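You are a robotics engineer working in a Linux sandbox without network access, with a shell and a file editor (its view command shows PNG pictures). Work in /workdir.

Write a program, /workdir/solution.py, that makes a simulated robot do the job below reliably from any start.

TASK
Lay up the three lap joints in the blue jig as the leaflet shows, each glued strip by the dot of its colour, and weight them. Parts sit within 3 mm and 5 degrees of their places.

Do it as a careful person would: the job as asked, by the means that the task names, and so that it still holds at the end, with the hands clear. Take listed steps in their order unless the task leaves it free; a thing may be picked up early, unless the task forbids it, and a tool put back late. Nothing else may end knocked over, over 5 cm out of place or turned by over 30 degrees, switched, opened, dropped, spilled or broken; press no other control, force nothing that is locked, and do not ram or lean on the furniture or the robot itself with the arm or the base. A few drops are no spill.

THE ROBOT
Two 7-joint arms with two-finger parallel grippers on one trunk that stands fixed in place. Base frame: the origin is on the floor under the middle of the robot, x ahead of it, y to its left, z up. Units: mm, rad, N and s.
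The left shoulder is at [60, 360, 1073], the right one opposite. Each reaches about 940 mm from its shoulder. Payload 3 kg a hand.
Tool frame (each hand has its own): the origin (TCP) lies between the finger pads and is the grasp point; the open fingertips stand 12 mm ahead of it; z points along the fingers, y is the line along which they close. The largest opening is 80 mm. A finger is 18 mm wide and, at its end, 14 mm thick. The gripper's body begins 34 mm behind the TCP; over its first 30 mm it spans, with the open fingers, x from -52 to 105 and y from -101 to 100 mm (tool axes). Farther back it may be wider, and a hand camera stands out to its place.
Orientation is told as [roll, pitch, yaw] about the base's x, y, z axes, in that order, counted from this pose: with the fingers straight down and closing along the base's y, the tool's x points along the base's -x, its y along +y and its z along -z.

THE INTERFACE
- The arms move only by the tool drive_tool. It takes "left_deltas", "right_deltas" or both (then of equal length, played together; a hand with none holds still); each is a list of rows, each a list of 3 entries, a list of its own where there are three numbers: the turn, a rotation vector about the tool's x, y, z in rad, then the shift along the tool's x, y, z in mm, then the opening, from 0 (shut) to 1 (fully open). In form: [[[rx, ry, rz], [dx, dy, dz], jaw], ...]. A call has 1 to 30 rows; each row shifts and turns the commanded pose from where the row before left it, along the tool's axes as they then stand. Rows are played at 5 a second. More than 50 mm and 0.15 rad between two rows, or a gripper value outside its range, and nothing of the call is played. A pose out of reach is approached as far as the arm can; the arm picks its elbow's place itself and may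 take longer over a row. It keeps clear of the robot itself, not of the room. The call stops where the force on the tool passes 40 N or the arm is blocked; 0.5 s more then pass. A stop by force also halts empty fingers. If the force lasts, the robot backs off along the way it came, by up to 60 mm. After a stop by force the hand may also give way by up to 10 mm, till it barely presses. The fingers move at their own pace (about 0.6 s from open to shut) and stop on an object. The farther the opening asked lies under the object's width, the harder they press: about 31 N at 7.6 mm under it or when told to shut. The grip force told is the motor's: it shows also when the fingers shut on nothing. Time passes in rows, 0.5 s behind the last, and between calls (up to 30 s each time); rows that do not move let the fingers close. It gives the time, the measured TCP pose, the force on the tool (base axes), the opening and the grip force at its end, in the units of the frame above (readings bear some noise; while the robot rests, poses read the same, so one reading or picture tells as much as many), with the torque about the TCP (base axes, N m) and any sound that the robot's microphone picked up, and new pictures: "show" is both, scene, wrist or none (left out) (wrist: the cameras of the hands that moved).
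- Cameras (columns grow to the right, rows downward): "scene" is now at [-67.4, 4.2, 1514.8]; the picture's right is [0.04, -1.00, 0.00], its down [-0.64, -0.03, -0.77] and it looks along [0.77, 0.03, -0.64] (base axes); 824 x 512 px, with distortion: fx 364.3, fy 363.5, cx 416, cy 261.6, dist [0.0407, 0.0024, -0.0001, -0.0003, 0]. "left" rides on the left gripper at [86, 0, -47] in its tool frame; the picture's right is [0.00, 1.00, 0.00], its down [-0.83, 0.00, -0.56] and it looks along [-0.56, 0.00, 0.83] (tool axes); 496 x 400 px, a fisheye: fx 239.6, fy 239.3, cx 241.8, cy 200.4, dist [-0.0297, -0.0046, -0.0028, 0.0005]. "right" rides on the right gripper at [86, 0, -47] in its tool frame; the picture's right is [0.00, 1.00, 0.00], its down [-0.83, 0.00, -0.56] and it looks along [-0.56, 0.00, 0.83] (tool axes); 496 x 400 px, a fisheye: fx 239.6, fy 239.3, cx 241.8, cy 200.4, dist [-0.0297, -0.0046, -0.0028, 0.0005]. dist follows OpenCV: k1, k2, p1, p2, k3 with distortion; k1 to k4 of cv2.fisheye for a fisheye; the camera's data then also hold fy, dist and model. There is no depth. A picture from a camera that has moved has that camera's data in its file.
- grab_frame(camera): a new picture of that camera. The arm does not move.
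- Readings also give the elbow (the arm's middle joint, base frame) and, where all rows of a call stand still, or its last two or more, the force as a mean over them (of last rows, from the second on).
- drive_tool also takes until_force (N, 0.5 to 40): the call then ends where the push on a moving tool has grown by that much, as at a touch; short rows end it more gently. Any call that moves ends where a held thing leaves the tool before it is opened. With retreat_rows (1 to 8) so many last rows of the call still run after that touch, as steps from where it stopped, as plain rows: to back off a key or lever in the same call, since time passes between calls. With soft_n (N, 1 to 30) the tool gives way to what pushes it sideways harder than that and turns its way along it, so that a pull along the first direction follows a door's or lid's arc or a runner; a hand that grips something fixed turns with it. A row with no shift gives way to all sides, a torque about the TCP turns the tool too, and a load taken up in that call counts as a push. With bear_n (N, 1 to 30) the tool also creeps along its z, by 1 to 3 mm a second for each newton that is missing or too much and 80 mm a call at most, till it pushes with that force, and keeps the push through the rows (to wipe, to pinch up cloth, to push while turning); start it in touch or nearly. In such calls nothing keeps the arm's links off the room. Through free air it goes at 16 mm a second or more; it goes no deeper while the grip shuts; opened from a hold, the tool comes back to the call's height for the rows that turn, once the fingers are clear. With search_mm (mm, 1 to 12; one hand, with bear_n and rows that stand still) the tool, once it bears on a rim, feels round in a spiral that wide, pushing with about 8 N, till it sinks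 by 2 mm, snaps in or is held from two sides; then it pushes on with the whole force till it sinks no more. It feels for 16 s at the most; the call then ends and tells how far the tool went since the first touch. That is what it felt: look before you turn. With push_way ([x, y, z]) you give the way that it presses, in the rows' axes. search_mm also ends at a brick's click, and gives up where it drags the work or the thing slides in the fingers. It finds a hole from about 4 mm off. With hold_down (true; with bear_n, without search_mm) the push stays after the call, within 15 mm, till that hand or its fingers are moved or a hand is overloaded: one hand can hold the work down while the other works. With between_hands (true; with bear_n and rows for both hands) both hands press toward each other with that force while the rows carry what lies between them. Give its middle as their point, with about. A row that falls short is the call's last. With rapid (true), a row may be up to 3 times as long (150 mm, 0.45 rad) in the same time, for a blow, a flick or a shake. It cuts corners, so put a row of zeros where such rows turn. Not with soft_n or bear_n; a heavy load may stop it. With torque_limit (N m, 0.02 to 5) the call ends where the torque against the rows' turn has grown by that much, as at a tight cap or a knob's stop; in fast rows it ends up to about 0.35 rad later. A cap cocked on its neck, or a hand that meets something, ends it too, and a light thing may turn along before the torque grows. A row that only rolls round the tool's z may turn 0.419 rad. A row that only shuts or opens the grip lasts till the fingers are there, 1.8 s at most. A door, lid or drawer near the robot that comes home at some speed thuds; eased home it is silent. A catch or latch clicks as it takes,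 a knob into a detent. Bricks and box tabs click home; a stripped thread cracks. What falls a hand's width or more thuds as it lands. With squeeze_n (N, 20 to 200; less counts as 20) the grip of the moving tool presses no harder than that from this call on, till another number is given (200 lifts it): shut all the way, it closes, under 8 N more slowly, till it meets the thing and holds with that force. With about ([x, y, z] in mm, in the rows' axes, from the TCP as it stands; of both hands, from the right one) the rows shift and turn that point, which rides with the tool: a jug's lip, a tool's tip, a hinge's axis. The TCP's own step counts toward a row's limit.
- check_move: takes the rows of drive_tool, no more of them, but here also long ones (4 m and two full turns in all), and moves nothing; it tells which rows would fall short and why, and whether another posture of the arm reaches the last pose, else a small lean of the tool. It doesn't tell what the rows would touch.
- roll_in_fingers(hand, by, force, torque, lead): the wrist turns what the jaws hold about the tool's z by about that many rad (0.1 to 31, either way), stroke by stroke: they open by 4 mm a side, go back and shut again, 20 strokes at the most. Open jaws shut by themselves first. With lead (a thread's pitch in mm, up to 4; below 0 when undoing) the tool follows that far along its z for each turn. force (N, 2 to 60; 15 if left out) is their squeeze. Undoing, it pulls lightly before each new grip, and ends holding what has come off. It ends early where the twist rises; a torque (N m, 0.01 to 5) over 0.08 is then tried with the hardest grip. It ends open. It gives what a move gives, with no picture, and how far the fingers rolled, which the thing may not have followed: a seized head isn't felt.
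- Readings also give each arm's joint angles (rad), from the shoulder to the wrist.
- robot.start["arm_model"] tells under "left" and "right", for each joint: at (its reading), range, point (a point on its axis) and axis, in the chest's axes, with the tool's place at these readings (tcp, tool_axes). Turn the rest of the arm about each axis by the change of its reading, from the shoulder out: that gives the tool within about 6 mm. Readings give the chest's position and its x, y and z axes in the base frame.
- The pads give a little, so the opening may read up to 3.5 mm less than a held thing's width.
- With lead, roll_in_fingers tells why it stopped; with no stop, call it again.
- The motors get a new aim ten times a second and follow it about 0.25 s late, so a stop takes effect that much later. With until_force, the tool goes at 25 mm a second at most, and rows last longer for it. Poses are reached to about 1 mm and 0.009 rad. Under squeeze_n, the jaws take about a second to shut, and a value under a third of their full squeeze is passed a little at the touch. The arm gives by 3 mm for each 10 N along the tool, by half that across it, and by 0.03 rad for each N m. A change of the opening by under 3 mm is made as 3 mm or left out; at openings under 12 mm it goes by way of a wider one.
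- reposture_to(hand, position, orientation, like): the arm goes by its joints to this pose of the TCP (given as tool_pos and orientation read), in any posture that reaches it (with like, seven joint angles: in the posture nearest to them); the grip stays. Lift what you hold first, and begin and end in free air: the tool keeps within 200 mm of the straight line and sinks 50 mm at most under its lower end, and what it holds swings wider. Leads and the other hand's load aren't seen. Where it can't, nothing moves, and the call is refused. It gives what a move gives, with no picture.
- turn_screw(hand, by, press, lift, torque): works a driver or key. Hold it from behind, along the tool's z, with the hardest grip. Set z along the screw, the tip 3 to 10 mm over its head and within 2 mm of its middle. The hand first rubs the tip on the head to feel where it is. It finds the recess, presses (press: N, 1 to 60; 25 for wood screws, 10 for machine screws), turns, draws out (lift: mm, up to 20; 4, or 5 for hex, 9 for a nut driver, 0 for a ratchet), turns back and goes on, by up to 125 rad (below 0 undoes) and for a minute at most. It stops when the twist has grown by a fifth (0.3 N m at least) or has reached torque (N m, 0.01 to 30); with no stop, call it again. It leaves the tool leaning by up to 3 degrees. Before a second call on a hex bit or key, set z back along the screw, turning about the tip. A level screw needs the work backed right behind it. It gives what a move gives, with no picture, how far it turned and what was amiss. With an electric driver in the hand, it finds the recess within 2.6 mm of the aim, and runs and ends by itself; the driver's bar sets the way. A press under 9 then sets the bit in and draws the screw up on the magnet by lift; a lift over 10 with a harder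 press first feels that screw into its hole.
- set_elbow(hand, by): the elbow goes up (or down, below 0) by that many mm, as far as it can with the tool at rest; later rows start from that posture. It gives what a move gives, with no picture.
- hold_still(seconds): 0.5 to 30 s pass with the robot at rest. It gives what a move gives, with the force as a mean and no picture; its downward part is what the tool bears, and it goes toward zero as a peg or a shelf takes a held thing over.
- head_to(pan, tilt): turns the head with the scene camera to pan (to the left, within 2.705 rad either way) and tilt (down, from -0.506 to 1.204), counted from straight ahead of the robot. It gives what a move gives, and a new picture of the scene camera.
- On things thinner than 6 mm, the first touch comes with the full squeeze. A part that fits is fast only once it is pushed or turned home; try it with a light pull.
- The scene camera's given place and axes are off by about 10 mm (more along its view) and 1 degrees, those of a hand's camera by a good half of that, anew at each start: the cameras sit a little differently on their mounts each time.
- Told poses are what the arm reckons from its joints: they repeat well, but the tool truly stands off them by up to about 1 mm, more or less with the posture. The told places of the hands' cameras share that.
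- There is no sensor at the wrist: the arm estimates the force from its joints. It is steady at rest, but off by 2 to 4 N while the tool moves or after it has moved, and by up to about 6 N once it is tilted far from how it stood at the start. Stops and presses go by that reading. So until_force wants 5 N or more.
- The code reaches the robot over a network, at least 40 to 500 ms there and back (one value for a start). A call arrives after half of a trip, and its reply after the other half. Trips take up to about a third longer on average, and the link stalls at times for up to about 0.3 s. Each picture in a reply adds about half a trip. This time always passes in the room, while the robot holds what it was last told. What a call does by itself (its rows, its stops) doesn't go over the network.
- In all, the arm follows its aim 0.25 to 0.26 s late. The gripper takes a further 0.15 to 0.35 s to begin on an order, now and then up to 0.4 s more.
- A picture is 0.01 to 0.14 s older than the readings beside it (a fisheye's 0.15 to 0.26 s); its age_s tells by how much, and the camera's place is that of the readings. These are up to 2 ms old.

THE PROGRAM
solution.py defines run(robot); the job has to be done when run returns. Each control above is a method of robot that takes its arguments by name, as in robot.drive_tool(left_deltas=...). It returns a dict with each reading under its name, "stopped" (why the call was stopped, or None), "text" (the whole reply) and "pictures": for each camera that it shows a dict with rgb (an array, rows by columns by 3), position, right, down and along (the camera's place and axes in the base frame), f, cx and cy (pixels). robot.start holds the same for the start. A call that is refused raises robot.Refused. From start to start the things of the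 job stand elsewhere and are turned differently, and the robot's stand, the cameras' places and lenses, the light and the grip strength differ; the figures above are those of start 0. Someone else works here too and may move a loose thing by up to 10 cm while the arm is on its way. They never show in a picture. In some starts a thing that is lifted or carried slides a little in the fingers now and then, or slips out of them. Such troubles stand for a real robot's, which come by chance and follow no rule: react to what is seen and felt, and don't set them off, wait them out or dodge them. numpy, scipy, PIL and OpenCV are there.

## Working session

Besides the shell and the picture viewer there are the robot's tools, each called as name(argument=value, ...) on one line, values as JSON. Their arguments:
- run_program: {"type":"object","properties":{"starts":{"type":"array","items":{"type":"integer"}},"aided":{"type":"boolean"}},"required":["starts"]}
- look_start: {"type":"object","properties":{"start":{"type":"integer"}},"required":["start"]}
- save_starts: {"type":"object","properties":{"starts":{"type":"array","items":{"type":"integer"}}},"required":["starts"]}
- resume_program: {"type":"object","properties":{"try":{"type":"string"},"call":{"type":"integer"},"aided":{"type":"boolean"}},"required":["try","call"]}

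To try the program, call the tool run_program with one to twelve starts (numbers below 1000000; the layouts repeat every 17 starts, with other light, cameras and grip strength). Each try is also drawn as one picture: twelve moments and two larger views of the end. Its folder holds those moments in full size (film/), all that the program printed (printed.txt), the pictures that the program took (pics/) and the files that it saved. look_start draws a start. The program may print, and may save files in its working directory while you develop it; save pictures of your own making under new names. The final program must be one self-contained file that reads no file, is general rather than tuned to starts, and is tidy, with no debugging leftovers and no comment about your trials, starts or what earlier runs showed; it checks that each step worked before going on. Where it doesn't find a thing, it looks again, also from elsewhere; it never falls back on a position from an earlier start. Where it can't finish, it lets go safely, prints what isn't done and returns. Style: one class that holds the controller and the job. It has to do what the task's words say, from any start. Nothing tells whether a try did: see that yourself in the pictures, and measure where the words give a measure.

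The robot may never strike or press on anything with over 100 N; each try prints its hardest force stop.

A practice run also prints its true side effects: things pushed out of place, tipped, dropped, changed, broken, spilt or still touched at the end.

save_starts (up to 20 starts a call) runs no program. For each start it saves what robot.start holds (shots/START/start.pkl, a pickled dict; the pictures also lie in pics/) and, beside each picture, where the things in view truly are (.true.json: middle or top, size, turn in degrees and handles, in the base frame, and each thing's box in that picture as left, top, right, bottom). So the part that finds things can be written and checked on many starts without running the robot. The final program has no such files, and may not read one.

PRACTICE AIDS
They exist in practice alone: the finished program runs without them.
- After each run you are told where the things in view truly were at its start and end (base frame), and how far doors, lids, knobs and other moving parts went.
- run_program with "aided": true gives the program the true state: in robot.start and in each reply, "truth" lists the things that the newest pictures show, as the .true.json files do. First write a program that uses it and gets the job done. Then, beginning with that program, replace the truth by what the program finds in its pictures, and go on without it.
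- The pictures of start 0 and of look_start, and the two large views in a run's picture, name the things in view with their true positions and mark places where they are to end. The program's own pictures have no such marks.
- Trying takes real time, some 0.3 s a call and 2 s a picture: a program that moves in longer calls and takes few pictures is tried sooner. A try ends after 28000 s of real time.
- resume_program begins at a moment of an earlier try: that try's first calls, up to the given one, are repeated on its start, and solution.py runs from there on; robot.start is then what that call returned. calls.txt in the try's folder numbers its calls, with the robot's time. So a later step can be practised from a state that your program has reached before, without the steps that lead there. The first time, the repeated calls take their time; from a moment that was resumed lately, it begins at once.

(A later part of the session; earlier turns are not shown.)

```bash
cd /workdir; sed -n 1,520p solution.py
```

```text
"""Lay up three lap joints in the blue bonding jig and weight them.

The leaflet's order: glued strips on the pins by their dots, spacer discs on the far pins, plain
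strips over disc and glue, the guide bar on its posts, and a weight through each hole of the bar.

Poses are 4 x 4 matrices in the base frame (mm, rad). A part's origin is the middle of its top face;
a strip's x points to its hole. The jig's origin is the middle of its rails' tops, and its x runs
along the rails, away from the dots.
"""
import itertools
from contextlib import suppress
from types import SimpleNamespace as Record

import cv2
import numpy as np
from scipy.ndimage import gaussian_filter1d, maximum_filter
from scipy.spatial.transform import Rotation

# The jig.
RAILS = (50.0, 0.0, -50.0)
RAIL_HEIGHT, PLATE_DROP = 24.0, 9.5
PIN_X, PIN_HEIGHT, DOT_X = 81.25, 11.5, -108.2
GUIDE_X, GUIDE_Y, GUIDE_HEIGHT = 22.0, 16.1, 10.1
POST_Y, POST_SHOULDER, POST_HEIGHT = 88.0, 26.0, 44.0

# The parts: half length, half width, height, holes as (x, radius), how far below the top the fingertips may reach
# (the best first), the stands under each as (x, half length, half width), and the room kept under it on the way.
SHAPES = {
    "strip": Record(a=50.0, b=12.5, height=2.0, round=False, holes=[(37.5, 3.5)],
                    depths=(7.6, 5.4, 3.4, 1.8), stands=[(0, 35, 6)], headroom=21.0),
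    "disc": Record(a=12.0, b=12.0, height=2.5, round=True, holes=[(0.0, 3.7)],
                   depths=(8.0, 5.8, 3.8, 2.3), stands=[(0, 5.5, 5.5)], headroom=10.0),
    "bar": Record(a=100.0, b=13.0, height=10.0, round=False,
                  holes=[(-88.0, 5.6), (-50.0, 6.6), (0.0, 6.6), (50.0, 6.6), (88.0, 5.6)],
                  depths=(14.0, 7.6, 4.0), stands=[(-70, 5, 11), (70, 5, 11)], headroom=14.0),
    "weight": Record(a=14.5, b=14.5, height=66.0, round=True, holes=[],
                     depths=(26.0, 20.0, 14.0, 37.0), stands=[], headroom=20.0),
}
GLUE_X, GLUE_HEIGHT, CHAMFER = -37.5, 1.3, 1.0
STRIP_COLOURS = ("green", "orange", "silver")
HEAD_HEIGHT, STEM_RADIUS = 30.0, 4.85

# What else is on the bench. The bench's own height is only a first guess, which the cameras correct.
BOARD_HEIGHT, STAND_HEIGHT, RACK_HEIGHT = 8.0, 16.0, 46.0
LEAFLET_HALF_WIDTH, LEAFLET_HEIGHT, LEAFLET_SLOPE = 210.0, 255.0, 0.56
USUAL_BENCH = 830.0

# The share of an outline that the pictures have to bear out, for a part to count as seen and as surely seen.
SEEN, SURE = 0.75, 0.93
# How far the yellow glue stands out from a strip of each colour, at the least, as a share of its brightness.
GLUE_STEPS = {"green": 0.17, "orange": 0.085, "silver": 0.17}

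# Planning: the map of heights, the margins kept round things, and the costs of shallower grips and of detours.
MAP_CORNER, MAP_SIZE, MARGINS = (250, -900), (900, 1800), (2.0, 3.3, 5.0)
DEPTH_COSTS, ASIDE_COST, DRAG_COST = (0.0, 1.5, 12.0, 30.0), 20.0, 40.0

# The robot.
SIDE = {"left": 1.0, "right": -1.0}
SHOULDER = {hand: np.array([60.0, 360.0 * side, 1073.0]) for hand, side in SIDE.items()}
ARM_LENGTH, WRIST_OFFSET, WRIST_TO_TCP = 719.4, 88.0, 207.0
TWIST_MIDDLE, TWIST_RANGE = 0.785, 2.862
PLAIN_POSTURE = [0.0, 0.3, 0.0, 1.5, 0.0, 1.3, 0.0]
AIM_STEPS = np.array([1.0, 1.0, 1.0, *np.radians([0.5, 0.5, 0.5])])
FULL_OPENING, JAW_PLAY, LEAST_SPARE = 80.0, 9.0, 5.0
DOWN = np.diag([-1.0, 1.0, -1.0, 1.0])


def pose(x=0.0, y=0.0, z=0.0, roll=0.0, pitch=0.0, yaw=0.0):
    cr, sr, cp, sp, cy, sy = (f(a) for a in (roll, pitch, yaw) for f in (np.cos, np.sin))
    return np.array([[cy * cp, cy * sp * sr - sy * cr, cy * sp * cr + sy * sr, x],
                     [sy * cp, sy * sp * sr + cy * cr, sy * sp * cr - cy * sr, y],
                     [-sp, cp * sr, cp * cr, z],
                     [0.0, 0.0, 0.0, 1.0]])


def numbers(frame):
    """The six arguments of pose() that give this frame."""
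    return np.array([*frame[:3, 3], np.arctan2(frame[2, 1], frame[2, 2]),
                     -np.arcsin(np.clip(frame[2, 0], -1, 1)), np.arctan2(frame[1, 0], frame[0, 0])])


def apply(frame, points):
    return np.asarray(points) @ frame[:3, :3].T + frame[:3, 3]


def inverse(frame):
    return np.linalg.inv(frame)


def raised(frame, by):
    return pose(z=by) @ frame


def unit(vectors):
    return vectors / np.maximum(np.linalg.norm(vectors, axis=-1, keepdims=True), 1e-9)


def wrap(angle):
    return (angle + np.pi) % (2 * np.pi) - np.pi


def line(start, end, count):
    """Points along a straight edge, each with the edge's direction."""
    start, end = np.array(start, float), np.array(end, float)
    points = start + np.outer((np.arange(count) + 0.5) / count, end - start)
    return np.hstack([points, np.tile(unit(end - start), (count, 1))])


def arc(x, y, z, radius, count, middle=0.0, half=np.pi):
    """Points along a level arc, each with the arc's direction: anticlockwise, unless half is negative."""
    angles = middle + half * ((2 * np.arange(count) + 1) / count - 1)
    c, s, way = np.cos(angles), np.sin(angles), np.sign(half)
    return np.stack([x + radius * c, y + radius * s, z + 0 * c, -way * s, way * c, 0 * c], 1)


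def oblong(y, z, a, b, along, across):
    """The two long and the two short edges of a level rectangle, running anticlockwise."""
    return ([line((s * (a - 2), y + s * b, z), (s * (2 - a), y + s * b, z), along) for s in (1, -1)]
            + [line((s * a, y + s * (2 - b), z), (s * a, y + s * (b - 2), z), across) for s in (1, -1)])


def trunk(x, y, radius, top, foot, eye, count):
    """What shows of an upright cylinder's wall from eye: its two sides and the near part of its foot."""
    distance, facing = np.hypot(eye[0] - x, eye[1] - y), np.arctan2(eye[1] - y, eye[0] - x)
    half = np.arccos(radius / max(distance, 1.2 * radius))
    sides = [(x + radius * np.cos(angle), y + radius * np.sin(angle)) for angle in (facing - half, facing + half)]
    return ([line((*side, top), (*side, foot + 1.5), count) for side in sides]
            + [arc(x, y, foot, radius, int(3 + 0.8 * radius), facing, 0.75 * half)])


def corners(low, high):
    return np.array(list(itertools.product(*zip(low, high))), float)


def solid(frame, a, b, is_round=False, height=0.0):
    """The corners of a block, or points on a cylinder's rims, under a frame in the middle of its top."""
    rim = arc(0, 0, 0, 1, 20)[:, :3] if is_round else corners((-1, -1, 0), (1, 1, 0))[::2]
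    return apply(frame, np.vstack([rim * (a, b, 0) - (0, 0, down) for down in (0, height)]))


def gap(one, other):
    """How far apart two frames' origins are, seen from above."""
    return np.linalg.norm(one[:2, 3] - other[:2, 3])


def tilt(frame):
    return np.arccos(np.clip(frame[2, 2], -1, 1))


def levelled(frame):
    return pose(*frame[:3, 3], yaw=numbers(frame)[5])


class LapJointJob:
    """Finds the jig and the parts with the cameras, and lays the parts up one by one."""

    def __init__(self, robot):
        self.robot = robot
        self.reply = robot.start
        self.aim = {hand: self.stance(hand, self.tool_pose(robot.start, hand)) for hand in SIDE}
        self.opening = dict.fromkeys(SIDE, FULL_OPENING)
        self.hand = None
        self.gain = {}
        self.mount = {camera: np.eye(4) for camera in (*SIDE, "scene")}
        self.bench = USUAL_BENCH
        self.jig = None
        self.seats = []
        self.loose = []
        self.stands = []
        self.fixtures = []
        self.boards = []
        self.racks = []
        self.leaflet = []
        self.failed_grasps = []
        self.missed = []
        self.grips = {}
        self.load = None

    # ------------------------------------------------------------------ the arms

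    @staticmethod
    def tool_pose(reply, hand):
        return pose(*reply[hand + "_tool_pos"], *reply[hand + "_orientation"]) @ DOWN

    @property
    def tool(self):
        return self.tool_pose(self.reply, self.hand)

    @staticmethod
    def hand_boxes(narrow, wide):
        """The hand as boxes in the tool frame, for openings in that range: pads, fingers, body, camera, wrist."""
        n, w = narrow / 2, wide / 2
        boxes = [((-9, n, -6), (9, w + 14, 12)), ((-9, -w - 14, -6), (9, -n, 12)),
                 ((-12, n + 5, -34), (12, w + 24, -6)), ((-12, -w - 24, -34), (12, -n - 5, -6)),
                 ((-20, -102, -95), (20, 102, -34)), ((-24, -102, -95), (24, 102, -48)),
                 ((-52, -17, -82), (-24, 17, -42)), ((72, -15, -85), (98, 15, -45)), ((24, -15, -95), (110, 15, -58)),
                 ((-50, -50, -250), (50, 50, -95))]
        return [(np.array(low, float), np.array(high, float)) for low, high in boxes]

    @staticmethod
    def reach(hand, tool):
        """The reach that the arm has to spare at a pose, and the wrist's twist from the middle of its range."""
        x, y, z = (SHOULDER[hand] - tool[:3, 3]) @ tool[:3, :3]
        spare = ARM_LENGTH - np.hypot(z + WRIST_TO_TCP, np.hypot(x, y) - WRIST_OFFSET)
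        return spare, wrap(np.arctan2(y, x) + SIDE[hand] * TWIST_MIDDLE)

    def stance(self, hand, tool):
        """A tool pose as six numbers, with the yaw counted the way that the wrist can wind."""
        values = numbers(tool @ DOWN)
        x, y = values[:2] - SHOULDER[hand][:2]
        rough = np.arctan2(y, x) + self.reach(hand, tool)[1] - SIDE[hand] * TWIST_MIDDLE
        values[5] = rough + wrap(values[5] - rough)
        return values

    def within_reach(self, stance):
        """The stance, drawn toward the shoulder if the arm is too short for it."""
        stance = np.array(stance, float)
        for _ in range(3):
            lack = max(LEAST_SPARE - 2 - self.reach(self.hand, pose(*stance) @ DOWN)[0], 0)
            stance[:2] += lack * unit(SHOULDER[self.hand][:2] - stance[:2])
        return stance

    def path(self, stances, step):
        """Stances about a step apart that lead through these, as straight as the arm's reach allows."""
        for longest in (step, 1.2 * step + 2):
            path = [self.aim[self.hand]]
            for goal in stances:
                goal = self.within_reach(goal)
                way = goal - path[-1]
                count = int(max(np.linalg.norm(way[:3]) / longest, np.abs(way[3:]).sum() / 0.13)) + 1
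                path += [self.within_reach(goal - way * k / count) for k in reversed(range(count))]
            stances = path[1:]

    def drive(self, stances, step=38.0, **options):
        """Move the working hand from stance to stance. Tells whether it got there."""
        hand, path = self.hand, self.path(stances, step)
        for first in range(0, len(path) - 1, 30):
            some = path[first:first + 31]
            moves = [DOWN @ inverse(pose(*one)) @ pose(*other) @ DOWN for one, other in zip(some, some[1:])]
            rows = [[Rotation.from_matrix(move[:3, :3]).as_rotvec().tolist(), move[:3, 3].tolist(),
                     self.opening[hand] / FULL_OPENING] for move in moves]
            self.reply = self.robot.drive_tool(**{hand + "_deltas": rows}, **options)
            self.aim[hand] = some[-1]
            reached = self.stance(hand, self.tool)
            miss = reached - some[-1]
            astray = np.linalg.norm(miss[:3]) > 8 or np.abs(wrap(miss[3:])).max() > 0.08
            if self.reply["stopped"] or astray or "bear_n" in options:
                self.aim[hand] = reached
                return False
        return True

    def nudge(self, tool, **options):
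        """Move by what lies between the measured pose and this one, in the whole steps that the arm makes."""
        way = numbers(tool @ DOWN) - numbers(self.tool @ DOWN)
        way[3:] = wrap(way[3:])
        return self.drive([self.aim[self.hand] + AIM_STEPS * np.rint(way / AIM_STEPS)], **options)

    def rise(self, by, step=15.0):
        return self.drive([self.aim[self.hand] + [0, 0, by, 0, 0, 0]], step)

    def lower(self, by, step=3.0, force=8.0):
        """Go straight down, but only till the hand meets something. Tells whether the way was free."""
        return self.drive([self.aim[self.hand] - [0, 0, by, 0, 0, 0]], step, until_force=force)

    def safe_height(self, stance):
        """The TCP's height at which the hand and its load pass over everything."""
        points = [corners(*box) for box in self.hand_boxes(0, FULL_OPENING / 2)]
        if self.load:
            points.append(solid(*self.block(self.load.kind, self.load.held)))
        hang = stance[2] - apply(pose(*stance) @ DOWN, np.vstack(points))[:, 2].min()
        tops = [solid(*self.block(part.kind, part.pose))[:, 2].max() for part in self.laid() + self.loose]
        return max([self.bench + RACK_HEIGHT + HEAD_HEIGHT] + tops) + 10 + hang

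    def travel(self, tool, opening=FULL_OPENING):
        """Go up, and across above everything, to a pose at or above this one. Empty fingers open on the way."""
        up, over = self.aim[self.hand].copy(), self.stance(self.hand, tool)
        height = max(self.safe_height(up), self.safe_height(over))
        up[2], over[2] = max(up[2], height), max(over[2], height)
        if not self.load and opening != self.opening[self.hand]:
            self.drive([up])
            self.opening[self.hand] = opening
        arrived = self.drive([up, over], 25.0 if self.load else 38.0)
        return self.drive([over]) if not self.load and self.unwind() else arrived

    def unwind(self):
        """Put the arm back into its plain posture if its shoulder has wound toward a stop. Tells whether it had."""
        first, _, third = self.reply[self.hand + "_joint angles"][:3]
        if max(abs(first), abs(third)) < 1.5:
            return False
        place = [660.0, 360.0 * SIDE[self.hand], 1130.0]
        self.drive([[*self.aim[self.hand][:2], place[2], 0, 0, 0], [*place, 0, 0, 0]])
        with suppress(self.robot.Refused):
            self.reply = self.robot.reposture_to(hand=self.hand, position=place, orientation=[0, 0, 0],
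                                                 like=PLAIN_POSTURE)
            self.aim[self.hand] = self.stance(self.hand, self.tool)
        return True

    def carry(self, tool):
        """Take the load to a pose at or above this one, in a low arc that keeps clear of everything."""
        kind, way, ground = self.load.kind, self.path([self.stance(self.hand, tool)], 18), self.ground(8)
        clouds = (self.hand_cloud(kind), 6), (apply(self.load.held, self.body(kind)), SHAPES[kind].headroom)
        least = way[:, 2] + [max(room - self.clearance(ground, apply(pose(*stance) @ DOWN, cloud))
                                 for cloud, room in clouds) for stance in way]
        least[[0, -1]] = np.maximum(least, way[:, 2])[[0, -1]]
        least = maximum_filter(least, 3)
        way[:, 2] = np.minimum(np.maximum.accumulate(least), np.maximum.accumulate(least[::-1])[::-1])
        return self.rise(way[0, 2] - self.aim[self.hand][2], step=6) and self.drive(way[1:], 25.0)

    def set_opening(self, opening):
        self.opening[self.hand] = opening
        self.drive([self.aim[self.hand]])

    def look(self):
        self.drive([self.aim[self.hand]], show="wrist")
        return self.make_view(self.reply, self.hand)

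    def park(self):
        """Take the working hand back from the bench, out of the other's way."""
        self.travel(pose(430, 480 * SIDE[self.hand], 1130) @ DOWN)

    def use(self, hand):
        if hand != self.hand:
            self.park()
            self.hand = hand

    # ------------------------------------------------------------------ pictures

    def make_view(self, reply, camera):
        """A picture with its colours balanced, its camera's pose and what of the hand hides."""
        picture = reply["pictures"][camera]
        told = np.eye(4)
        told[:3, :3] = Rotation.from_matrix(
            np.stack([picture[key] for key in ("right", "down", "along")], 1)).as_matrix()
        told[:3, 3] = picture["position"]
        rgb = np.asarray(picture["rgb"], np.float32)
        if camera not in self.gain:
            # Most of what a camera sees is grey.
            lit = rgb[(rgb.min(-1) > 20) & (rgb.max(-1) < 245)]
            self.gain[camera] = np.median(lit.mean(1, keepdims=True) / lit, 0)
        view = Record(camera=camera, told=told, eye=told @ self.mount[camera], lens=picture,
                      image=rgb * self.gain[camera], screens=[], slopes={})
        if camera in SIDE:
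            view.tool, width = self.tool_pose(reply, camera), reply[camera + "_width"]
            view.screens = [(view.tool, *box) for box in self.hand_boxes(width - 1, width + 4)[:5]]
        return view

    @staticmethod
    def project(view, points, eye=None):
        """The pixels at which points of the base frame show."""
        eye = view.eye if eye is None else eye
        x, y, z = np.moveaxis((points - eye[:3, 3]) @ eye[:3, :3], -1, 0)
        lens = view.lens
        k = lens["dist"]
        r = np.maximum(np.hypot(x, y), 1e-9)
        if lens["model"] == "fisheye":
            t = np.minimum(np.arctan2(r, z), 1.4)
            q = t * t
            scale = t * (1 + q * (k[0] + q * (k[1] + q * (k[2] + q * k[3])))) / r
        else:
            z = np.maximum(z, 0.4 * r)
            q = (r / z) ** 2
            scale = (1 + q * (k[0] + q * k[1])) / z
        return np.stack([lens["cx"] + lens["f"] * x * scale, lens["cy"] + lens["fy"] * y * scale], -1)

    def visible(self, view, points, screens=()):
        """Which points lie in the picture, with no box (frame, low corner, high corner) before them."""
        u, v = np.moveaxis(self.project(view, points), -1, 0)
        rows, columns = view.image.shape[:2]
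        seen = (u > 5) & (u < columns - 6) & (v > 5) & (v < rows - 6)
        if view.camera in SIDE:
            seen &= np.hypot(u - view.lens["cx"], v - view.lens["cy"]) < 0.96 * view.lens["f"]
        for frame, low, high in (*view.screens, *screens):
            into = inverse(frame)
            eye = apply(into, view.eye[:3, 3])
            ray = apply(into, points) - eye
            ray[np.abs(ray) < 1e-9] = 1e-9
            one, other = (low - eye) / ray, (high - eye) / ray
            enters, leaves = np.minimum(one, other).max(-1), np.maximum(one, other).min(-1)
            seen &= ~((enters < leaves) & (enters < 1) & (leaves > 0))
        return seen

    @staticmethod
    def pixels(image, at):
        at = np.asarray(at, np.float32)
        return cv2.remap(image, at[..., 0], at[..., 1], cv2.INTER_LINEAR, borderMode=cv2.BORDER_REPLICATE)

    def colours(self, view, frame, spots):
        """The colours at those spots of a frame that the picture shows."""
        points = apply(frame, spots)
        found = self.pixels(view.image, self.project(view, points)[None])[0]
        return found[self.visible(view, points)]

    def from_above(self, view, middle, height, size, step):
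        """The picture redrawn as a map of a level plane: image, mask and each cell's place."""
        offsets = np.arange(-size / 2, size / 2, step)
        x, y = np.meshgrid(middle[0] + offsets, middle[1] + offsets)
        places = np.stack([x, y, np.full_like(x, height)], -1)
        return self.pixels(view.image, self.project(view, places)), self.visible(view, places), places

    @staticmethod
    def slopes(image, blur):
        """Products of the image's slopes, summed over the colours: xx, xy and yy."""
        smooth = cv2.GaussianBlur(image, (0, 0), blur)
        dx, dy = (cv2.Sobel(smooth, cv2.CV_32F, *order, scale=1 / 8) for order in ((1, 0), (0, 1)))
        return np.stack([(dx * dx).sum(-1), (dx * dy).sum(-1), (dy * dy).sum(-1)], -1)

    @staticmethod
    def edge_worth(slopes, tx, ty):
        """From 0 to 1: how clearly the slopes show an edge that runs along (tx, ty)."""
        xx, xy, yy = np.moveaxis(slopes, -1, 0)
        across = np.sqrt(np.maximum(xx * ty * ty - 2 * xy * tx * ty + yy * tx * tx, 0))
        along = np.sqrt(np.maximum(xx + yy - across * across, 0))
        clear = np.maximum(across - 1.5 * along, 0)
        return clear / (clear + 6)

    @staticmethod
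    def tint(colours):
        """The name of the colour of a patch, judged where glare has washed it out least."""
        if len(colours) < 3:
            return None
        depth = np.ptp(colours, axis=1) / (colours.max(1) + 10)
        red, green, blue = np.median(colours[depth >= np.percentile(depth, 60)], 0)
        top = max(red, green, blue) + 10
        if min(green - red, 2 * (green - blue)) > 0.14 * top:
            return "green"
        if red - blue < 0.2 * top:
            return "silver"
        share = (green - blue) / (red - blue)
        return "red" if share < 0.2 else "orange"

    def face_tint(self, views, frame, spots):
        return self.tint(np.vstack([self.colours(view, frame, spots) for view in views]))

    # ------------------------------------------------------------------ fitting outlines

    @staticmethod
    def jig_outline(eye, close):
        """The jig's edges. Close by, the laid strips hide its rails, but its pins and posts show well."""
        pegs = [trunk(0, y, 7.9, POST_SHOULDER - 3, -PLATE_DROP, eye, 6) for y in (POST_Y, -POST_Y)]
        if close:
            pegs += [trunk(0, y, 3.9, POST_HEIGHT - 9, POST_SHOULDER, eye, 4) for y in (POST_Y, -POST_Y)]
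            for y, s in itertools.product(RAILS, (1, -1)):
                pegs.append(trunk(s * PIN_X, y, 2.9, 6, 0, eye, 3) + [arc(s * PIN_X, y, PIN_HEIGHT - 0.3, 1.4, 4)])
                pegs += [trunk(s * GUIDE_X, v, 3, 5, -PLATE_DROP, eye, 5) + [arc(s * GUIDE_X, v, GUIDE_HEIGHT, 1.4, 4)]
                         for v in (y + GUIDE_Y, y - GUIDE_Y)]
        return ([(run, PLATE_DROP) for y in RAILS for run in oblong(y, 0, 96.1, 8.05, 24, 4)]
                + [(arc(DOT_X, y, -PLATE_DROP, 8, 14), 0) for y in RAILS]
                + [(run, 0) for run in oblong(0, -PLATE_DROP - 1.1, 119.6, 99.5, 16, 16)]
                + [(np.vstack(peg), 0) for peg in pegs])

    @staticmethod
    def weight_outline(eye, stem):
        """A weight's edges: its head's rims and wall, and what of its stem the head leaves in view."""
        radius, out = SHAPES["weight"].a, np.hypot(eye[0], eye[1])
        half = np.pi if eye[2] > 0 else 1.1
        runs = [arc(0, 0, -0.5, radius - 0.3, int(9 * half), np.arctan2(eye[1], eye[0]), half)]
        if out > 2 * radius:
            runs += trunk(0, 0, radius - 0.15, -2, 0.7 - HEAD_HEIGHT, eye, 10)
            hidden = HEAD_HEIGHT + 2 + radius * max(eye[2] + HEAD_HEIGHT, 0) / (out - radius)
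            if stem and hidden < 60:
                runs += trunk(0, 0, STEM_RADIUS, -hidden, -SHAPES["weight"].height, eye, 10)
        return [(run, 0) for run in runs]

    def outline(self, kind, eye):
        """A thing's edges as seen from eye, in its own frame: runs of points, each with the height of its side."""
        if kind in ("jig", "close jig"):
            return self.jig_outline(eye, kind == "close jig")
        if kind in ("weight", "bare weight"):
            return self.weight_outline(eye, kind == "bare weight")
        shape = SHAPES[kind]
        rim = [arc(0, 0, 0, shape.a, 36)] if shape.round else oblong(0, 0, shape.a, shape.b, 24, 8)
        return [(run, shape.height) for run in rim + [arc(x, 0, 0, r, 14, half=-np.pi) for x, r in shape.holes]]

    def samples(self, view, kind, frame, screens, lower=False):
        """The outline's points: own places, pixels, directions in the picture, run numbers, and which are in view.

        With lower, they lie on the other edge that may show there: the foot of a side that faces the camera,
        the top of a strip's glue, or the inner rim of a chamfer.
        """
        eye = apply(inverse(frame), view.eye[:3, 3])
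        runs = self.outline(kind, eye)
        table = np.vstack([points for points, _ in runs])
        run = np.repeat(np.arange(len(runs)), [len(points) for points, _ in runs])
        own, way = table[:, :3], table[:, 3:]
        if lower:
            facing = np.cross(eye - own, way)[:, 2] > 0
            glue = (own[:, 0] < GLUE_X) & (kind == "strip")
            chamfer = CHAMFER * (run >= 4) * (kind == "bar")
            own += chamfer[:, None] * np.cross(way, (0, 0, 1))
            own[:, 2] += np.where(facing, -np.array([height for _, height in runs])[run], GLUE_HEIGHT * glue - chamfer)
        at = self.project(view, apply(frame, own))
        along = unit(self.project(view, apply(frame, own + 0.2 * way)) - at)
        return own, at, along, run, self.visible(view, apply(frame, own), screens)

    def edges(self, view, kind, frame, reach, screens=()):
        """For each point of the outline in view, the clearest edge within reach pixels across it."""
        own, at, along, run, seen = (np.concatenate(pair) for pair in zip(
            *(self.samples(view, kind, frame, screens, lower) for lower in (False, True))))
        across = along @ np.array([[0.0, 1.0], [-1.0, 0.0]])
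        steps = np.arange(-reach - 3, reach + 3.1, 0.5)
        lines = at[:, None] + steps[:, None] * across[:, None]
        profile = np.mean([self.pixels(view.image, lines + k * along[:, None]) for k in (-1, 0, 1)], 0)
        slope = 2 * np.linalg.norm(gaussian_filter1d(profile, 1.6, axis=1, order=1, mode="nearest"), axis=2)
        worth = (np.where(slope == maximum_filter(slope, (1, 3)), slope, 0) / (1 + (steps / reach) ** 2))[:, 6:-6]
        best = worth.argmax(1) + 6
        before, top, after = (slope[np.arange(len(own)), best + k] for k in (-1, 0, 1))
        offset = steps[best] + 0.25 * np.clip((before - after) / (before - 2 * top + after - 1e-6), -1, 1)
        good = (top > 5) & (top >= before) & (top >= after)
        # Of a side's upper and lower edge, the clearer one counts.
        count = len(own) // 2
        pick = np.arange(count) + count * (worth.max(1) * seen).reshape(2, count).argmax(0)
        pick = pick[seen[:count]]
        return Record(own=own[pick], at=(at + offset[:, None] * across)[pick], across=across[pick],
                      offset=offset[pick], good=good[pick], run=run[pick])

    def misses(self, view, found, frame, eye=None):
        away = self.project(view, apply(frame, found.own), eye) - found.at
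        return (away * found.across).sum(1)[found.good]
```

```bash
cd /workdir; sed -n 520,1010p solution.py
```

```text
    @staticmethod
    def solve(errors, values, spread, scale):
        """Robust least squares, with each value drawn to zero as its spread says."""
        for _ in range(4):
            now = errors(values)
            rates = np.stack([errors(values + step) - now for step in np.eye(len(values)) * 1e-4], 1) * 1e4
            trusted = rates.T / (1 + (now / scale) ** 2)
            values = values - np.linalg.solve(trusted @ rates + np.diag(spread ** -2.0),
                                              trusted @ now + values / spread ** 2)
        return values

    def fit(self, kind, frame, views, spread, screens=(), reaches=(4, 2.5, 2)):
        """Pull an outline onto the pictures' edges. Gives its pose and how well it is borne out."""
        values = np.zeros(6)
        for reach in reaches:
            found = [self.edges(view, kind, frame @ pose(*values), reach, screens) for view in views]
            values = self.solve(
                lambda v: np.concatenate([self.misses(view, f, frame @ pose(*v)) for view, f in zip(views, found)]),
                values, np.maximum(spread, 1e-5), reach / 4)
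        frame = frame @ pose(*values)
        found = [self.edges(view, kind, frame, 2, screens) for view in views]
        hit = np.concatenate([f.good & (np.abs(f.offset) < 1.3) for f in found])
        run = np.concatenate([f.run for f in found])
        shares = {int(r): hit[run == r].mean() for r in np.unique(run) if (run == r).sum() >= 4}
        return Record(pose=frame, shares=shares, support=np.mean(list(shares.values())) if len(hit) >= 20 else 0.0)

    def best_of(self, kind, frames, views, screens=(), blur=1.2):
        """Of poses near the first one, that whose outline lies best on the pictures' edges."""
        frames = np.array(frames)
        scores = np.zeros(len(frames))
        for view in views:
            own, _, along, run, seen = self.samples(view, kind, frames[0], screens)
            if not seen.any():
                continue
            own, along, run = own[seen], along[seen], run[seen]
            if blur not in view.slopes:
                view.slopes[blur] = self.slopes(view.image, blur)
            for first in range(0, len(frames), 2000):
                some = frames[first:first + 2000]
                at = self.project(view, own @ some[:, :3, :3].transpose(0, 2, 1) + some[:, None, :3, 3])
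                worth = self.edge_worth(self.pixels(view.slopes[blur], at), *along.T)
                scores[first:first + 2000] += worth @ np.bincount(run)[run] ** -0.5
        return frames[scores.argmax()]

    def climb(self, kind, frame, views, spread, screens=()):
        """Shift and tilt a pose by ever smaller random steps, keeping those that fit the pictures better."""
        chance = np.random.default_rng(0)
        pivot = pose(z=-min(SHAPES[kind.split()[-1]].height, HEAD_HEIGHT) / 2)
        for share, blur in ((1, 2), (1, 2), (0.6, 2), (0.6, 1.2), (0.35, 1.2), (0.2, 1.2)):
            steps = chance.normal(size=(900, 6)) * (chance.random((900, 6)) < 0.6) * spread * share
            moves = pivot @ np.array([np.eye(4)] + [pose(*step) for step in steps]) @ inverse(pivot)
            frame = self.best_of(kind, frame @ moves, views, screens, blur)
        return frame

    @staticmethod
    def around(frame, **ranges):
        """The frame itself, then a grid of poses about it; each range is (how far, step)."""
        axes = [np.arange(-far, far + step / 2, step) for far, step in ranges.values()]
        return [frame] + [frame @ pose(**dict(zip(ranges, values))) for values in itertools.product(*axes)]

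    def sweep(self, kind, view, middle, rest, count):
        """Where a picture looks most like the outline of a part that has the height and lean of the pose rest."""
        step = 1.5
        image, seen, places = self.from_above(view, middle, rest[2, 3], 480, step)
        slopes = self.slopes(image, 0.9)
        worth = [np.where(seen, self.edge_worth(slopes, np.cos(a), np.sin(a)), 0.2).astype(np.float32)
                 for a in np.arange(24) * np.pi / 24]
        runs = [run[::2] for run, _ in self.outline(kind, 1e6 * rest[2, :3])]
        table = (np.vstack(runs).reshape(-1, 3) @ rest[:3, :3].T).reshape(-1, 6)
        share = np.concatenate([np.full(len(run), len(run) ** -0.5, np.float32) for run in runs])
        rim, n = int(np.abs(table[:, :2]).max() / step) + 4, len(image)
        worth = [np.pad(w, rim) for w in worth]
        yaws = {"strip": range(0, 360, 3), "bar": range(0, 180, 2), "bare weight": range(0, 360, 5)}.get(kind, [0])
        best, best_yaw = np.zeros((n, n), np.float32), np.zeros((n, n))
        for yaw in np.radians(yaws):
            shifts = np.rint(apply(pose(yaw=yaw), table[:, :3])[:, :2] / step).astype(int) + rim
            ways = np.rint((np.arctan2(table[:, 4], table[:, 3]) + yaw) * 24 / np.pi).astype(int) % 24
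            score = sum(s * worth[way][j:j + n, i:i + n] for (i, j), way, s in zip(shifts, ways, share))
            best_yaw[score > best] = yaw
            best = np.maximum(best, score)
        tops = np.argwhere((best == maximum_filter(best, 15)) & (best > 0.33 * share.sum()) & seen)
        tops = sorted(map(tuple, tops), key=lambda cell: -best[cell])[:count]
        return [pose(*places[cell][:2], yaw=best_yaw[cell]) @ rest for cell in tops]

    # ------------------------------------------------------------------ the jig

    def spot_jig(self, view, middle, size):
        """Where a picture shows a blue plate with three pale rails, up to a half turn; or None."""
        step, height = 3.0, self.bench + RAIL_HEIGHT - 4
        image, seen, places = self.from_above(view, middle, height, size, step)
        blue = np.clip((image[..., 2] - image[..., 0]) / (image.sum(-1) + 30), 0, 0.15) * seen
        blue = (blue + 1e-4 * image[..., 1] / 255).astype(np.float32)
        # A grey board has much the same shape, so a match counts only as far as the place is blue.
        enough = np.minimum(cv2.blur(blue, (51, 51))[56:-56, 56:-56] / 0.028, 1)
        x, y = np.meshgrid(*[np.arange(-56, 57) * step] * 2)
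        best, found = 0.5, None
        for yaw in np.radians(np.arange(0, 180, 3)):
            u, v = np.abs(x * np.cos(yaw) + y * np.sin(yaw)), np.abs(y * np.cos(yaw) - x * np.sin(yaw))
            model = (u < 120) & (v < 100) & ~((u < 96) & ((v < 8) | (np.abs(v - RAILS[0]) < 8)))
            model = cv2.GaussianBlur(model.astype(np.float32), (0, 0), 1)
            _, score, _, (i, j) = cv2.minMaxLoc(enough * cv2.matchTemplate(blue, model, cv2.TM_CCOEFF_NORMED))
            if score > best:
                best, found = score, pose(*places[j + 56, i + 56, :2], self.bench + RAIL_HEIGHT, yaw=yaw)
        return found

    def match_jig(self, view, guess):
        """The jig's pose in a hand picture, from a guess that may be a half turn and 2 cm off."""
        fits = []
        for height in (0, -9, 9):
            near = self.around(raised(guess, height), x=(21, 1.5), y=(21, 1.5), yaw=(0.06, 0.02))
            start = self.best_of("jig", near, [view])
            fits += [self.fit("jig", start @ pose(yaw=turn), [view], (9, 9, 9, 0.02, 0.02, 0.1), (), (6, 4, 2.5, 2))
                     for turn in (0, np.pi)]
            if max(fit.support for fit in fits) > 0.9:
                break
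        return max(fits, key=lambda fit: fit.support)

    def calibrate(self, views, jigs):
        """From several pictures of the jig: its pose, the camera's true mount, and the worst picture's miss."""
        level = pose(*np.mean([jig[:3, 3] for jig in jigs], 0), yaw=numbers(jigs[0])[5])
        found = [self.edges(view, "jig", jig, 2) for view, jig in zip(views, jigs)]
        values, spread = np.zeros(10), np.array([6, 6, 6, 0.012, 0.012, 0.012, 20, 20, 20, 0.05])

        def errors(v):
            jig, mount = level @ pose(*v[6:9], yaw=v[9]), pose(*v[:6])
            return [self.misses(view, f, jig, view.told @ mount) for view, f in zip(views, found)]

        for scale in (8, 2, 1):
            values = self.solve(lambda v: np.concatenate(errors(v)), values, spread, scale)
        worst = max(np.median(np.abs(misses)) for misses in errors(values))
        return level @ pose(*values[6:9], yaw=values[9]), pose(*values[:6]), worst

    def glimpse_jig(self):
        """The jig's rough pose, from the head's camera."""
        for pan, down in ((0, 0.7), (0.5, 0.7), (-0.5, 0.7), (0, 0.5), (0, 0.95), (0.25, 0.6), (-0.25, 0.6)):
            self.reply = self.robot.head_to(pan=pan, tilt=down)
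            jig = self.spot_jig(self.make_view(self.reply, "scene"), (700, 0), 1400)
            if jig is not None:
                return jig
        raise RuntimeError("the jig was not found")

    def look_at(self, spot, yaw, pitch, back, height):
        """A picture of a spot on the bench, with the TCP that far back from it and above the bench."""
        shoulder = SHOULDER[self.hand][:2]
        out = np.array(spot[:2]) - back * np.array([np.cos(yaw), np.sin(yaw)]) - shoulder
        place = shoulder + unit(out) * min(np.linalg.norm(out), 740)
        self.travel(pose(*place, self.bench + height, 0, pitch, yaw) @ DOWN)
        return self.look()

    def measure_jig(self, guess):
        """Look at the jig from four sides, to find both it and the working hand's camera. Gives the pictures."""
        outlooks = (0, 0, 20, 170), (-1.6, 0.3, 0, 135), (0, -0.4, 90, 130), (1.3, 0, 20, 145)
        for lift, swing in ((0, 0), (15, 0), (30, 0.2), (10, -0.2), (45, 0)):
            views, jigs = [], []
            heading = np.arctan2(*(guess[:2, 3] - SHOULDER[self.hand][:2])[::-1]) + swing
            for turn, pitch, back, height in outlooks:
                view = self.look_at(guess[:3, 3], heading + SIDE[self.hand] * turn, pitch, back, height + lift)
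                spotted = self.spot_jig(view, guess[:2, 3], 640)
                fit = self.match_jig(view, guess if spotted is None else spotted)
                if fit.support > 0.66:
                    guess = pose(*fit.pose[:2, 3], guess[2, 3], yaw=numbers(fit.pose)[5])
                    views.append(view)
                    jigs.append(fit.pose)
            if len(views) >= 3:
                jig, mount, worst = self.calibrate(views, jigs)
                if worst < 1.5:
                    self.jig, self.bench, self.mount[self.hand] = jig, jig[2, 3] - RAIL_HEIGHT, mount
                    for view in views:
                        view.eye = view.told @ mount
                    return views
            elif not views:
                self.park()
                guess = self.glimpse_jig()
        raise RuntimeError("the jig could not be measured")

    def find_leaflet(self, views):
        """The leaflet that leans behind the jig, as steps of blocks. Its foot is a long pale edge on the bench."""
        step = 2.0
        maps = [self.from_above(view, self.jig[:2, 3] + (180, 0), self.bench, 1000, step) for view in views]
        places = maps[0][2]
        pale = sum(image.min(-1) * seen for image, seen, _ in maps) / np.maximum(sum(seen for _, seen, _ in maps), 1)
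        behind = np.abs(places[..., 0] - self.jig[0, 3] - 220) < 120
        x, y = np.meshgrid(*[np.arange(-110, 111) * step] * 2)
        best, foot = 35.0, None
        for yaw in np.radians(np.arange(-30, 31)):
            u, v = x * np.cos(yaw) + y * np.sin(yaw), y * np.cos(yaw) - x * np.sin(yaw)
            model = np.sign(u) * (np.abs(u) < 12) * (np.abs(v) < LEAFLET_HALF_WIDTH)
            _, score, _, (i, j) = cv2.minMaxLoc(cv2.filter2D(pale, -1, 2 * model / np.abs(model).sum()) * behind)
            if score > best:
                best, foot = score, pose(*places[j, i], yaw=yaw)
        heights = np.arange(0, LEAFLET_HEIGHT, 5) if foot is not None else []
        return [(foot @ pose(50 + LEAFLET_SLOPE * z, 0, z), 50, LEAFLET_HALF_WIDTH + 5) for z in heights]

    def list_seats(self, views):
        """The places of the parts in the jig's frame, in the leaflet's order, the farthest rail first."""
        rails = sorted(RAILS, key=lambda y: -apply(self.jig, (0, y, 0))[0])
        dots = {y: self.face_tint(views, self.jig, arc(DOT_X, y, -PLATE_DROP, 4, 8)[:, :3]) for y in rails}
        if set(dots.values()) != set(STRIP_COLOURS):
            return []

        def seat(name, kind, place, clear_at, colour=None, glued=False):
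            """clear_at is the height above the rails at which the part is free of its pins or hole."""
            entry = clear_at + SHAPES[kind].height - place[2, 3]
            return Record(name=name, kind=kind, place=place, entry=entry, colour=colour, glued=glued, filled=False)

        x, joints = PIN_X - SHAPES["strip"].holes[0][0], dots.items()
        return ([seat(f"glued {c} strip", "strip", pose(-x, y, 2, yaw=np.pi), PIN_HEIGHT, c, True) for y, c in joints]
                + [seat(f"disc of the {c} joint", "disc", pose(PIN_X, y, 2.5), PIN_HEIGHT) for y, c in joints]
                + [seat(f"plain {c} strip", "strip", pose(x, y, 4.5), PIN_HEIGHT, c) for y, c in joints]
                + [seat("guide bar", "bar", pose(0, 0, 36, yaw=np.pi / 2), POST_HEIGHT)]
                + [seat(f"weight on the {c} joint", "weight", pose(0, y, 70.5), 36) for y, c in joints])

    # ------------------------------------------------------------------ loose parts

    def glue_step(self, views, frame):
        """How sharply the colour changes where a glued strip's glue begins, in the best of the near pictures."""
        steps = [0.0]
        for view in views:
            glue, near, far = (self.colours(view, frame, [(GLUE_X + d, y, 0) for y in range(-9, 10, 2)])
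                               for d in (-3.5, 3, 9.5))
            if len(glue) == len(near) == len(far) > 4 and gap(view.eye, frame) < 350:
                step = np.linalg.norm(glue - near, axis=1) - np.linalg.norm(near - far, axis=1)
                steps.append(np.percentile(step / (near.max(1) + 10), 75))
        return max(steps)

    def colour_of(self, kind, frame, views):
        """The colour that shows where such a part would be, or None if no such part has it."""
        if kind == "weight":
            spots = [(0, 0, -z) for z in range(0, 26, 2)]
        elif kind == "disc":
            spots = arc(0, 0, 0, 8, 12)[:, :3]
        else:
            spots = [(x, y, 0) for x in range(-30, 31, 6) for y in (-9, 9)]
        colour = self.face_tint(views, frame, spots)
        return colour if colour in {"strip": STRIP_COLOURS, "disc": ("red",), "bar": ("silver",),
                                    "weight": ("orange",)}[kind] else None

    @staticmethod
    def looks(kind, frame):
        """The name of the outline that a loose part shows: an upright weight's stem is in a hole."""
        return "bare weight" if kind == "weight" and tilt(frame) > 0.3 else kind

    @staticmethod
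    def apart(kind, one, other):
        """How far apart two poses of a part are, at its ends, whichever way round it lies."""
        shape = SHAPES[kind]
        ends = [(0, 0, -3), (0, 0, -12)] if kind == "weight" else [(s * (shape.a - 12), 0, 0) for s in (1, -1)]
        return min(np.linalg.norm(apply(one, ends) - apply(other, ends[::way]), axis=1).max() for way in (1, -1))

    @staticmethod
    def screen(kind, frame):
        """A part as a box that hides what lies behind it."""
        shape = SHAPES[kind]
        high = np.array([shape.a + 1, shape.b + 1, 0.5])
        return frame, -high - (0, 0, min(shape.height, HEAD_HEIGHT)), high

    def clutter(self, parts):
        """The tall things that may hide a part: the weights' rack, and of these parts the bar and the weights."""
        racks = [(frame, np.array([-a, -b, -RACK_HEIGHT]), np.array([a, b, 0.0]))
                 for frame, a, b in self.racks]
        return racks + [self.screen(part.kind, part.pose) for part in parts if part.kind in ("bar", "weight")]

    def identify(self, kind, guess, views, others=None):
        """The part that the pictures show at about this pose, or None. Among others, it may lie at any tilt."""
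        screens = [] if others is None else self.clutter(others)
        fit = self.fit(self.looks(kind, guess), guess, views, (4, 4, 1.5, 0.005, 0.005, 0.08), screens)
        level = tilt(guess) < 0.3
        if others is not None and fit.support < 0.95:
            spread = {"strip": (3, 3, 4, 0.35, 0.14, 0.05), "disc": (3, 3, 4, 0.3, 0.3, 0),
                      "bar": (3, 3, 5, 0.25, 0.1, 0.03), "weight": (4, 4, 4, 0.15, 0.25, 0)}[kind]
            start = self.climb(self.looks(kind, guess), guess, views, spread, screens)
            tilted = self.fit(self.looks(kind, guess), start, views, 0.4 * np.array(spread), screens, (3, 2, 2))
            if tilted.support > fit.support + 0.05:
                fit, level = tilted, False
        needed = {"strip": {0: 0.5, 1: 0.5, 4: 0.6}, "bar": {0: 0.4, 1: 0.4}}.get(kind, {})
        if fit.support < SEEN or any(fit.shares.get(run, 0) < least for run, least in needed.items()):
            return None
        colour = self.colour_of(kind, fit.pose, views)
        glued = kind == "strip" and colour is not None and self.glue_step(views, fit.pose) > GLUE_STEPS[colour]
        return colour and Record(kind=kind, pose=levelled(fit.pose) if level else fit.pose, level=level,
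                                 support=fit.support, colour=colour if kind == "strip" else None, glued=glued)

    def plausible(self, part, views):
        """Whether a part could lie so: seen on its face, and not sunk into the bench, the jig or the leaflet."""
        body = self.body(part.kind)
        gaps = self.gaps(self.height_map(self.footing(), -1.5), apply(part.pose, body[body[:, 2] >= -HEAD_HEIGHT]))
        faces = sum(unit(view.eye[:3, 3] - part.pose[:3, 3]) @ part.pose[:3, 2] > 0.25
                    and self.visible(view, part.pose[None, :3, 3])[0] for view in views)
        return (np.mean(gaps < -3) < 0.15 and (faces > 1 or part.kind == "weight")
                and (part.support >= SURE or not self.like_rail(part)))

    def like_rail(self, part):
        """Whether a find may be a bare rail, which with its pin looks much like a silver strip."""
        ends = apply(inverse(self.jig) @ part.pose, [(-40, 0, 0), (40, 0, 0)])
        return part.colour == "silver" and any((np.abs(ends[:, :2] - (0, y)) < (PIN_X + 15, 8)).all() for y in RAILS)

    def same(self, part, other, least, views):
        """Whether two finds are one part, be it taken to lie at two heights along a line of sight."""
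        place = part.pose[:3, 3]
        rays = [place - view.eye[:3, 3] for view in views]
        moved = [pose(*ray * (other.pose[2, 3] - place[2]) / ray[2]) @ part.pose for ray in rays]
        return part.kind == other.kind and (self.apart(part.kind, part.pose, other.pose) < least
                                            or any(self.apart(part.kind, frame, other.pose) < 5 for frame in moved))

    def distinct(self, parts, views=()):
        """The parts without those that are laid or that were found twice."""
        kept = []
        for part in sorted(filter(None, parts), key=lambda part: -part.support - self.at_home(part)):
            if not any(self.same(part, other, least, views)
                       for others, least in ((kept, 14), (self.laid(), 5)) for other in others):
                kept.append(part)
        return kept

    def detect(self, views, middle):
        """The loose parts that lie level on their stands, a board or the bench, near a spot."""
        found = []
        for (kind, shape), view in itertools.product(SHAPES.items(), views[:2]):
            levels = [RACK_HEIGHT + HEAD_HEIGHT - shape.height] if kind == "weight" else [STAND_HEIGHT, BOARD_HEIGHT, 0]
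            for level in levels:
                for guess in self.sweep(kind, view, middle, pose(z=self.bench + level + shape.height), 9):
                    part = self.identify(kind, guess, views)
                    if part and abs(part.pose[2, 3] - guess[2, 3]) < 4:
                        found.append(part)
        return self.distinct(found, views)

    def detect_fallen(self, seat, views, middle, others):
        """Parts for this seat that lie anyhow among the others: askew, on the jig, or on their side."""
        kind, found, tried = seat.kind, [], []
        if kind == "weight":
            rests = [pose(z=self.bench + z, pitch=lean) for z, lean in (
                (15, 1.57), (23, 1.57), (31, 1.57), (42, 1.57), (35, 1.1), (55, 1.1), (60, 0.6), (80, 0.6), (95, 0))]
        else:
            rests = [pose(z=self.bench + z) for z in (6, 15, 24, 33) + (44, 56) * (kind == "bar")]
        for view, rest in itertools.product(views, rests):
            for guess in self.sweep(self.looks(kind, rest), view, middle, rest, 14):
                known = [part.pose for part in others + found if part.kind == kind] + tried
                colour = self.colour_of(kind, guess, [view])
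                if colour and seat.colour in (colour, None) and all(self.apart(kind, guess, old) > 7 for old in known):
                    tried.append(guess)
                    found += filter(None, [self.identify(kind, guess, views, others)])
        return found

    def scan(self, spot, turn=0.0, seat=None):
        """Look at a part of the bench from above and aslant; with a seat, for a part of it that may have fallen."""
        distance = {hand: np.linalg.norm(spot[:2] - SHOULDER[hand][:2]) for hand in SIDE}
        if distance[self.hand] > 790:
            self.use(min(SIDE, key=distance.get))
        views = [self.look_at(spot, turn, 0.1, 20, 170), self.look_at(spot, turn + 0.3, -0.3, 90, 150)]
        if seat:
            views.append(self.look_at(spot, turn - SIDE[self.hand], 0, 10, 130))
        self.survey(views, spot, seat)

    def survey(self, views, spot, seat):
        """Note the parts that these pictures of a spot show."""
        before, found = self.loose, self.detect(views, spot)
        if seat:
            # What is not plainly on its stand may lie at a tilt.
            home = [part for part in found if self.at_home(part)]
            others = home + self.laid()
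            strays = [self.identify(part.kind, part.pose, views, others) for part in found if not self.at_home(part)]
            found = home + [part for part in strays if part and self.plausible(part, views)]
            self.note(self.distinct(found, views), before, spot)
            if self.lacking(seat, SURE):
                found += [part for part in self.detect_fallen(seat, views, spot, others) if self.plausible(part, views)]
        self.note(self.distinct(found, views), before, spot)

    def at_home(self, part):
        """Whether a part lies on one of the stands for its kind."""
        return any(self.apart(part.kind, stand.pose, part.pose) < 4 for stand in self.stands if stand.kind == part.kind)

    def note(self, found, before, spot):
        """Join the parts found near a spot to those known before, which count for less if they were not seen."""
        parts = list(found)
        for old in before:
            same = [part for part in found if part.kind == old.kind and self.apart(old.kind, part.pose, old.pose) < 12]
            for part in same:
                # Glare can wash out both a strip's colour and its glue, but never adds them.
                part.glued = part.glued or old.glued
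                part.colour = old.colour if part.colour == "silver" else part.colour
            if not same:
                in_view = np.abs(old.pose[:2, 3] - spot[:2]).max() < 170
                parts.append(Record(**{**vars(old), "support": old.support - 0.12 * in_view}))
        self.keep(parts)

    def keep(self, parts):
        """Take these as the loose parts, but for doubtful ones beyond the number that the job has."""
        self.loose = []
        for part in sorted(parts, key=self.trust, reverse=True):
            part.glued &= not any(seat.filled and self.sort(seat) == self.sort(part) for seat in self.seats)
            if self.trust(part) >= SURE or (part.support > 0.6 and (not self.seats or self.lacking(part, 0))):
                self.loose.append(part)

    def trust(self, part):
        """How likely a part is to be where it was seen: more so on its stand, less so where it was missed before."""
        missed = sum(self.apart(part.kind, part.pose, frame) < 8 for frame in self.missed)
        return part.support + 0.1 * self.at_home(part) - 0.08 * missed

    @staticmethod
    def sort(thing):
        return thing.kind, thing.colour, thing.glued

    def parts_for(self, seat):
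        return [part for part in self.loose if self.sort(part) == self.sort(seat)]

    def lacking(self, thing, least=0.72):
        """Whether fewer parts of a sort are known with that much trust than there are empty seats for them."""
        return (sum(self.trust(part) >= least for part in self.parts_for(thing))
                < sum(self.sort(seat) == self.sort(thing) and not seat.filled for seat in self.seats))

    def rounds(self):
        """Where to scan for a lost part, all over the bench, and with the hand turned how."""
        rows = (0, 0.4, (290, -290, 0)), (-30, -0.3, (450, 150, -150, -450)), (-130, 0.0, (-300, 0, 300))
        return [(self.jig[:2, 3] + (x, y), turn) for x, turn, row in rows for y in row]

    def note_fixtures(self):
        """Note what the parts are seen to rest on: their stands, the weights' rack and the two boards."""
        parts = [part for part in self.loose if part.kind == "weight"
                 or part.pose[2, 3] - SHAPES[part.kind].height > self.bench + BOARD_HEIGHT + 4]
        for part in parts:
            shape = SHAPES[part.kind]
            top = pose(*part.pose[:2, 3], self.bench + STAND_HEIGHT, yaw=numbers(part.pose)[5])
            self.fixtures += [(top @ pose(x), a, b, shape.round) for x, a, b in shape.stands]
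            self.stands.append(Record(kind=part.kind, pose=raised(top, shape.height) if shape.stands else part.pose))
        for kinds, height, rims in ((("weight",), RACK_HEIGHT, (6, 0)), (("strip",), BOARD_HEIGHT, (10, 25)),
                                    (("weight", "disc", "bar"), BOARD_HEIGHT, (10, 22))):
            points = [solid(*self.block(part.kind, part.pose))[:, :2] for part in parts if part.kind in kinds]
            if points:
                middle, size, angle = cv2.minAreaRect(np.vstack(points).astype(np.float32))
                frame = pose(*middle, self.bench + height, yaw=np.radians(angle + 90 * (size[1] > size[0])))
                self.fixtures.append((frame, max(size) / 2 + rims[0], min(size) / 2 + rims[1]))
                (self.boards if height == BOARD_HEIGHT else self.racks).append(self.fixtures[-1])

    # ------------------------------------------------------------------ planning grips

    def laid(self):
        """The parts that are in the jig, with their poses in the base frame."""
        return [Record(kind=seat.kind, pose=self.jig @ seat.place) for seat in self.seats if seat.filled]

    @staticmethod
    def block(kind, frame):
        shape = SHAPES[kind]
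        return frame, shape.a, shape.b, shape.round, shape.height

    @staticmethod
    def middle(kind, frame):
        """The middle of a part, or of a weight's head."""
        return apply(frame, (0, 0, -min(SHAPES[kind].height, HEAD_HEIGHT) / 2))

    @staticmethod
    def heading(part):
        """Which way a part's length runs, seen from above."""
        x, y = part.pose[:2, 2 if part.kind == "weight" else 0]
        return np.arctan2(y, x)

    def footing(self):
        """The jig with what is laid in it, and the leaflet, each piece as the arguments of solid()."""
        blocks = [(self.jig @ pose(z=-PLATE_DROP), 120, 100)] + self.leaflet
        for y, side in itertools.product(RAILS, (1, -1)):
            blocks += [(self.jig @ pose(48 * side, y), 48, 8),
                       (self.jig @ pose(PIN_X * side, y, PIN_HEIGHT), 3, 3, True),
                       (self.jig @ pose(GUIDE_X * side, y + GUIDE_Y, GUIDE_HEIGHT), 2.8, 2.8, True),
                       (self.jig @ pose(GUIDE_X * side, y - GUIDE_Y, GUIDE_HEIGHT), 2.8, 2.8, True)]
        for y in (POST_Y, -POST_Y):
            blocks += [(self.jig @ pose(0, y, POST_SHOULDER), 8, 8, True),
                       (self.jig @ pose(0, y, POST_HEIGHT), 4, 4, True)]
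        return blocks + [self.block(part.kind, part.pose) for part in self.laid()]

    def ground(self, margin, without=None):
        """The heights of all that is on the bench, but for one part."""
        parts = [self.block(part.kind, part.pose) for part in self.loose if part is not without]
        return self.height_map(self.footing() + self.fixtures + parts, margin)

    def height_map(self, blocks, margin):
        """A map of heights, a cell to the millimetre, with each block widened by the margin."""
        heights = np.full(MAP_SIZE[::-1], self.bench, np.float32)
        solids = [solid(frame, a + margin, b + margin, *more) for frame, a, b, *more in blocks]
        for points in sorted(solids, key=lambda points: points[:, 2].max()):
            hull = cv2.convexHull(np.rint(8 * (points[:, :2] - MAP_CORNER)).astype(np.int32))
            cv2.fillConvexPoly(heights, hull, float(points[:, 2].max()), shift=3)
        return heights

    @staticmethod
    def surface(low, high, step):
        """Points on the faces of a box."""
        axes = [np.linspace(a, b, int((b - a) / step) + 2) for a, b in zip(low, high)]
        points = np.stack(np.meshgrid(*axes), -1).reshape(-1, 3)
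        return points[((points <= low) | (points >= high)).any(1)]

    def hand_cloud(self, kind=None):
        """Points on the hand's surface as it opens round such a part, or shut; all but the pads keep 2 mm off."""
```

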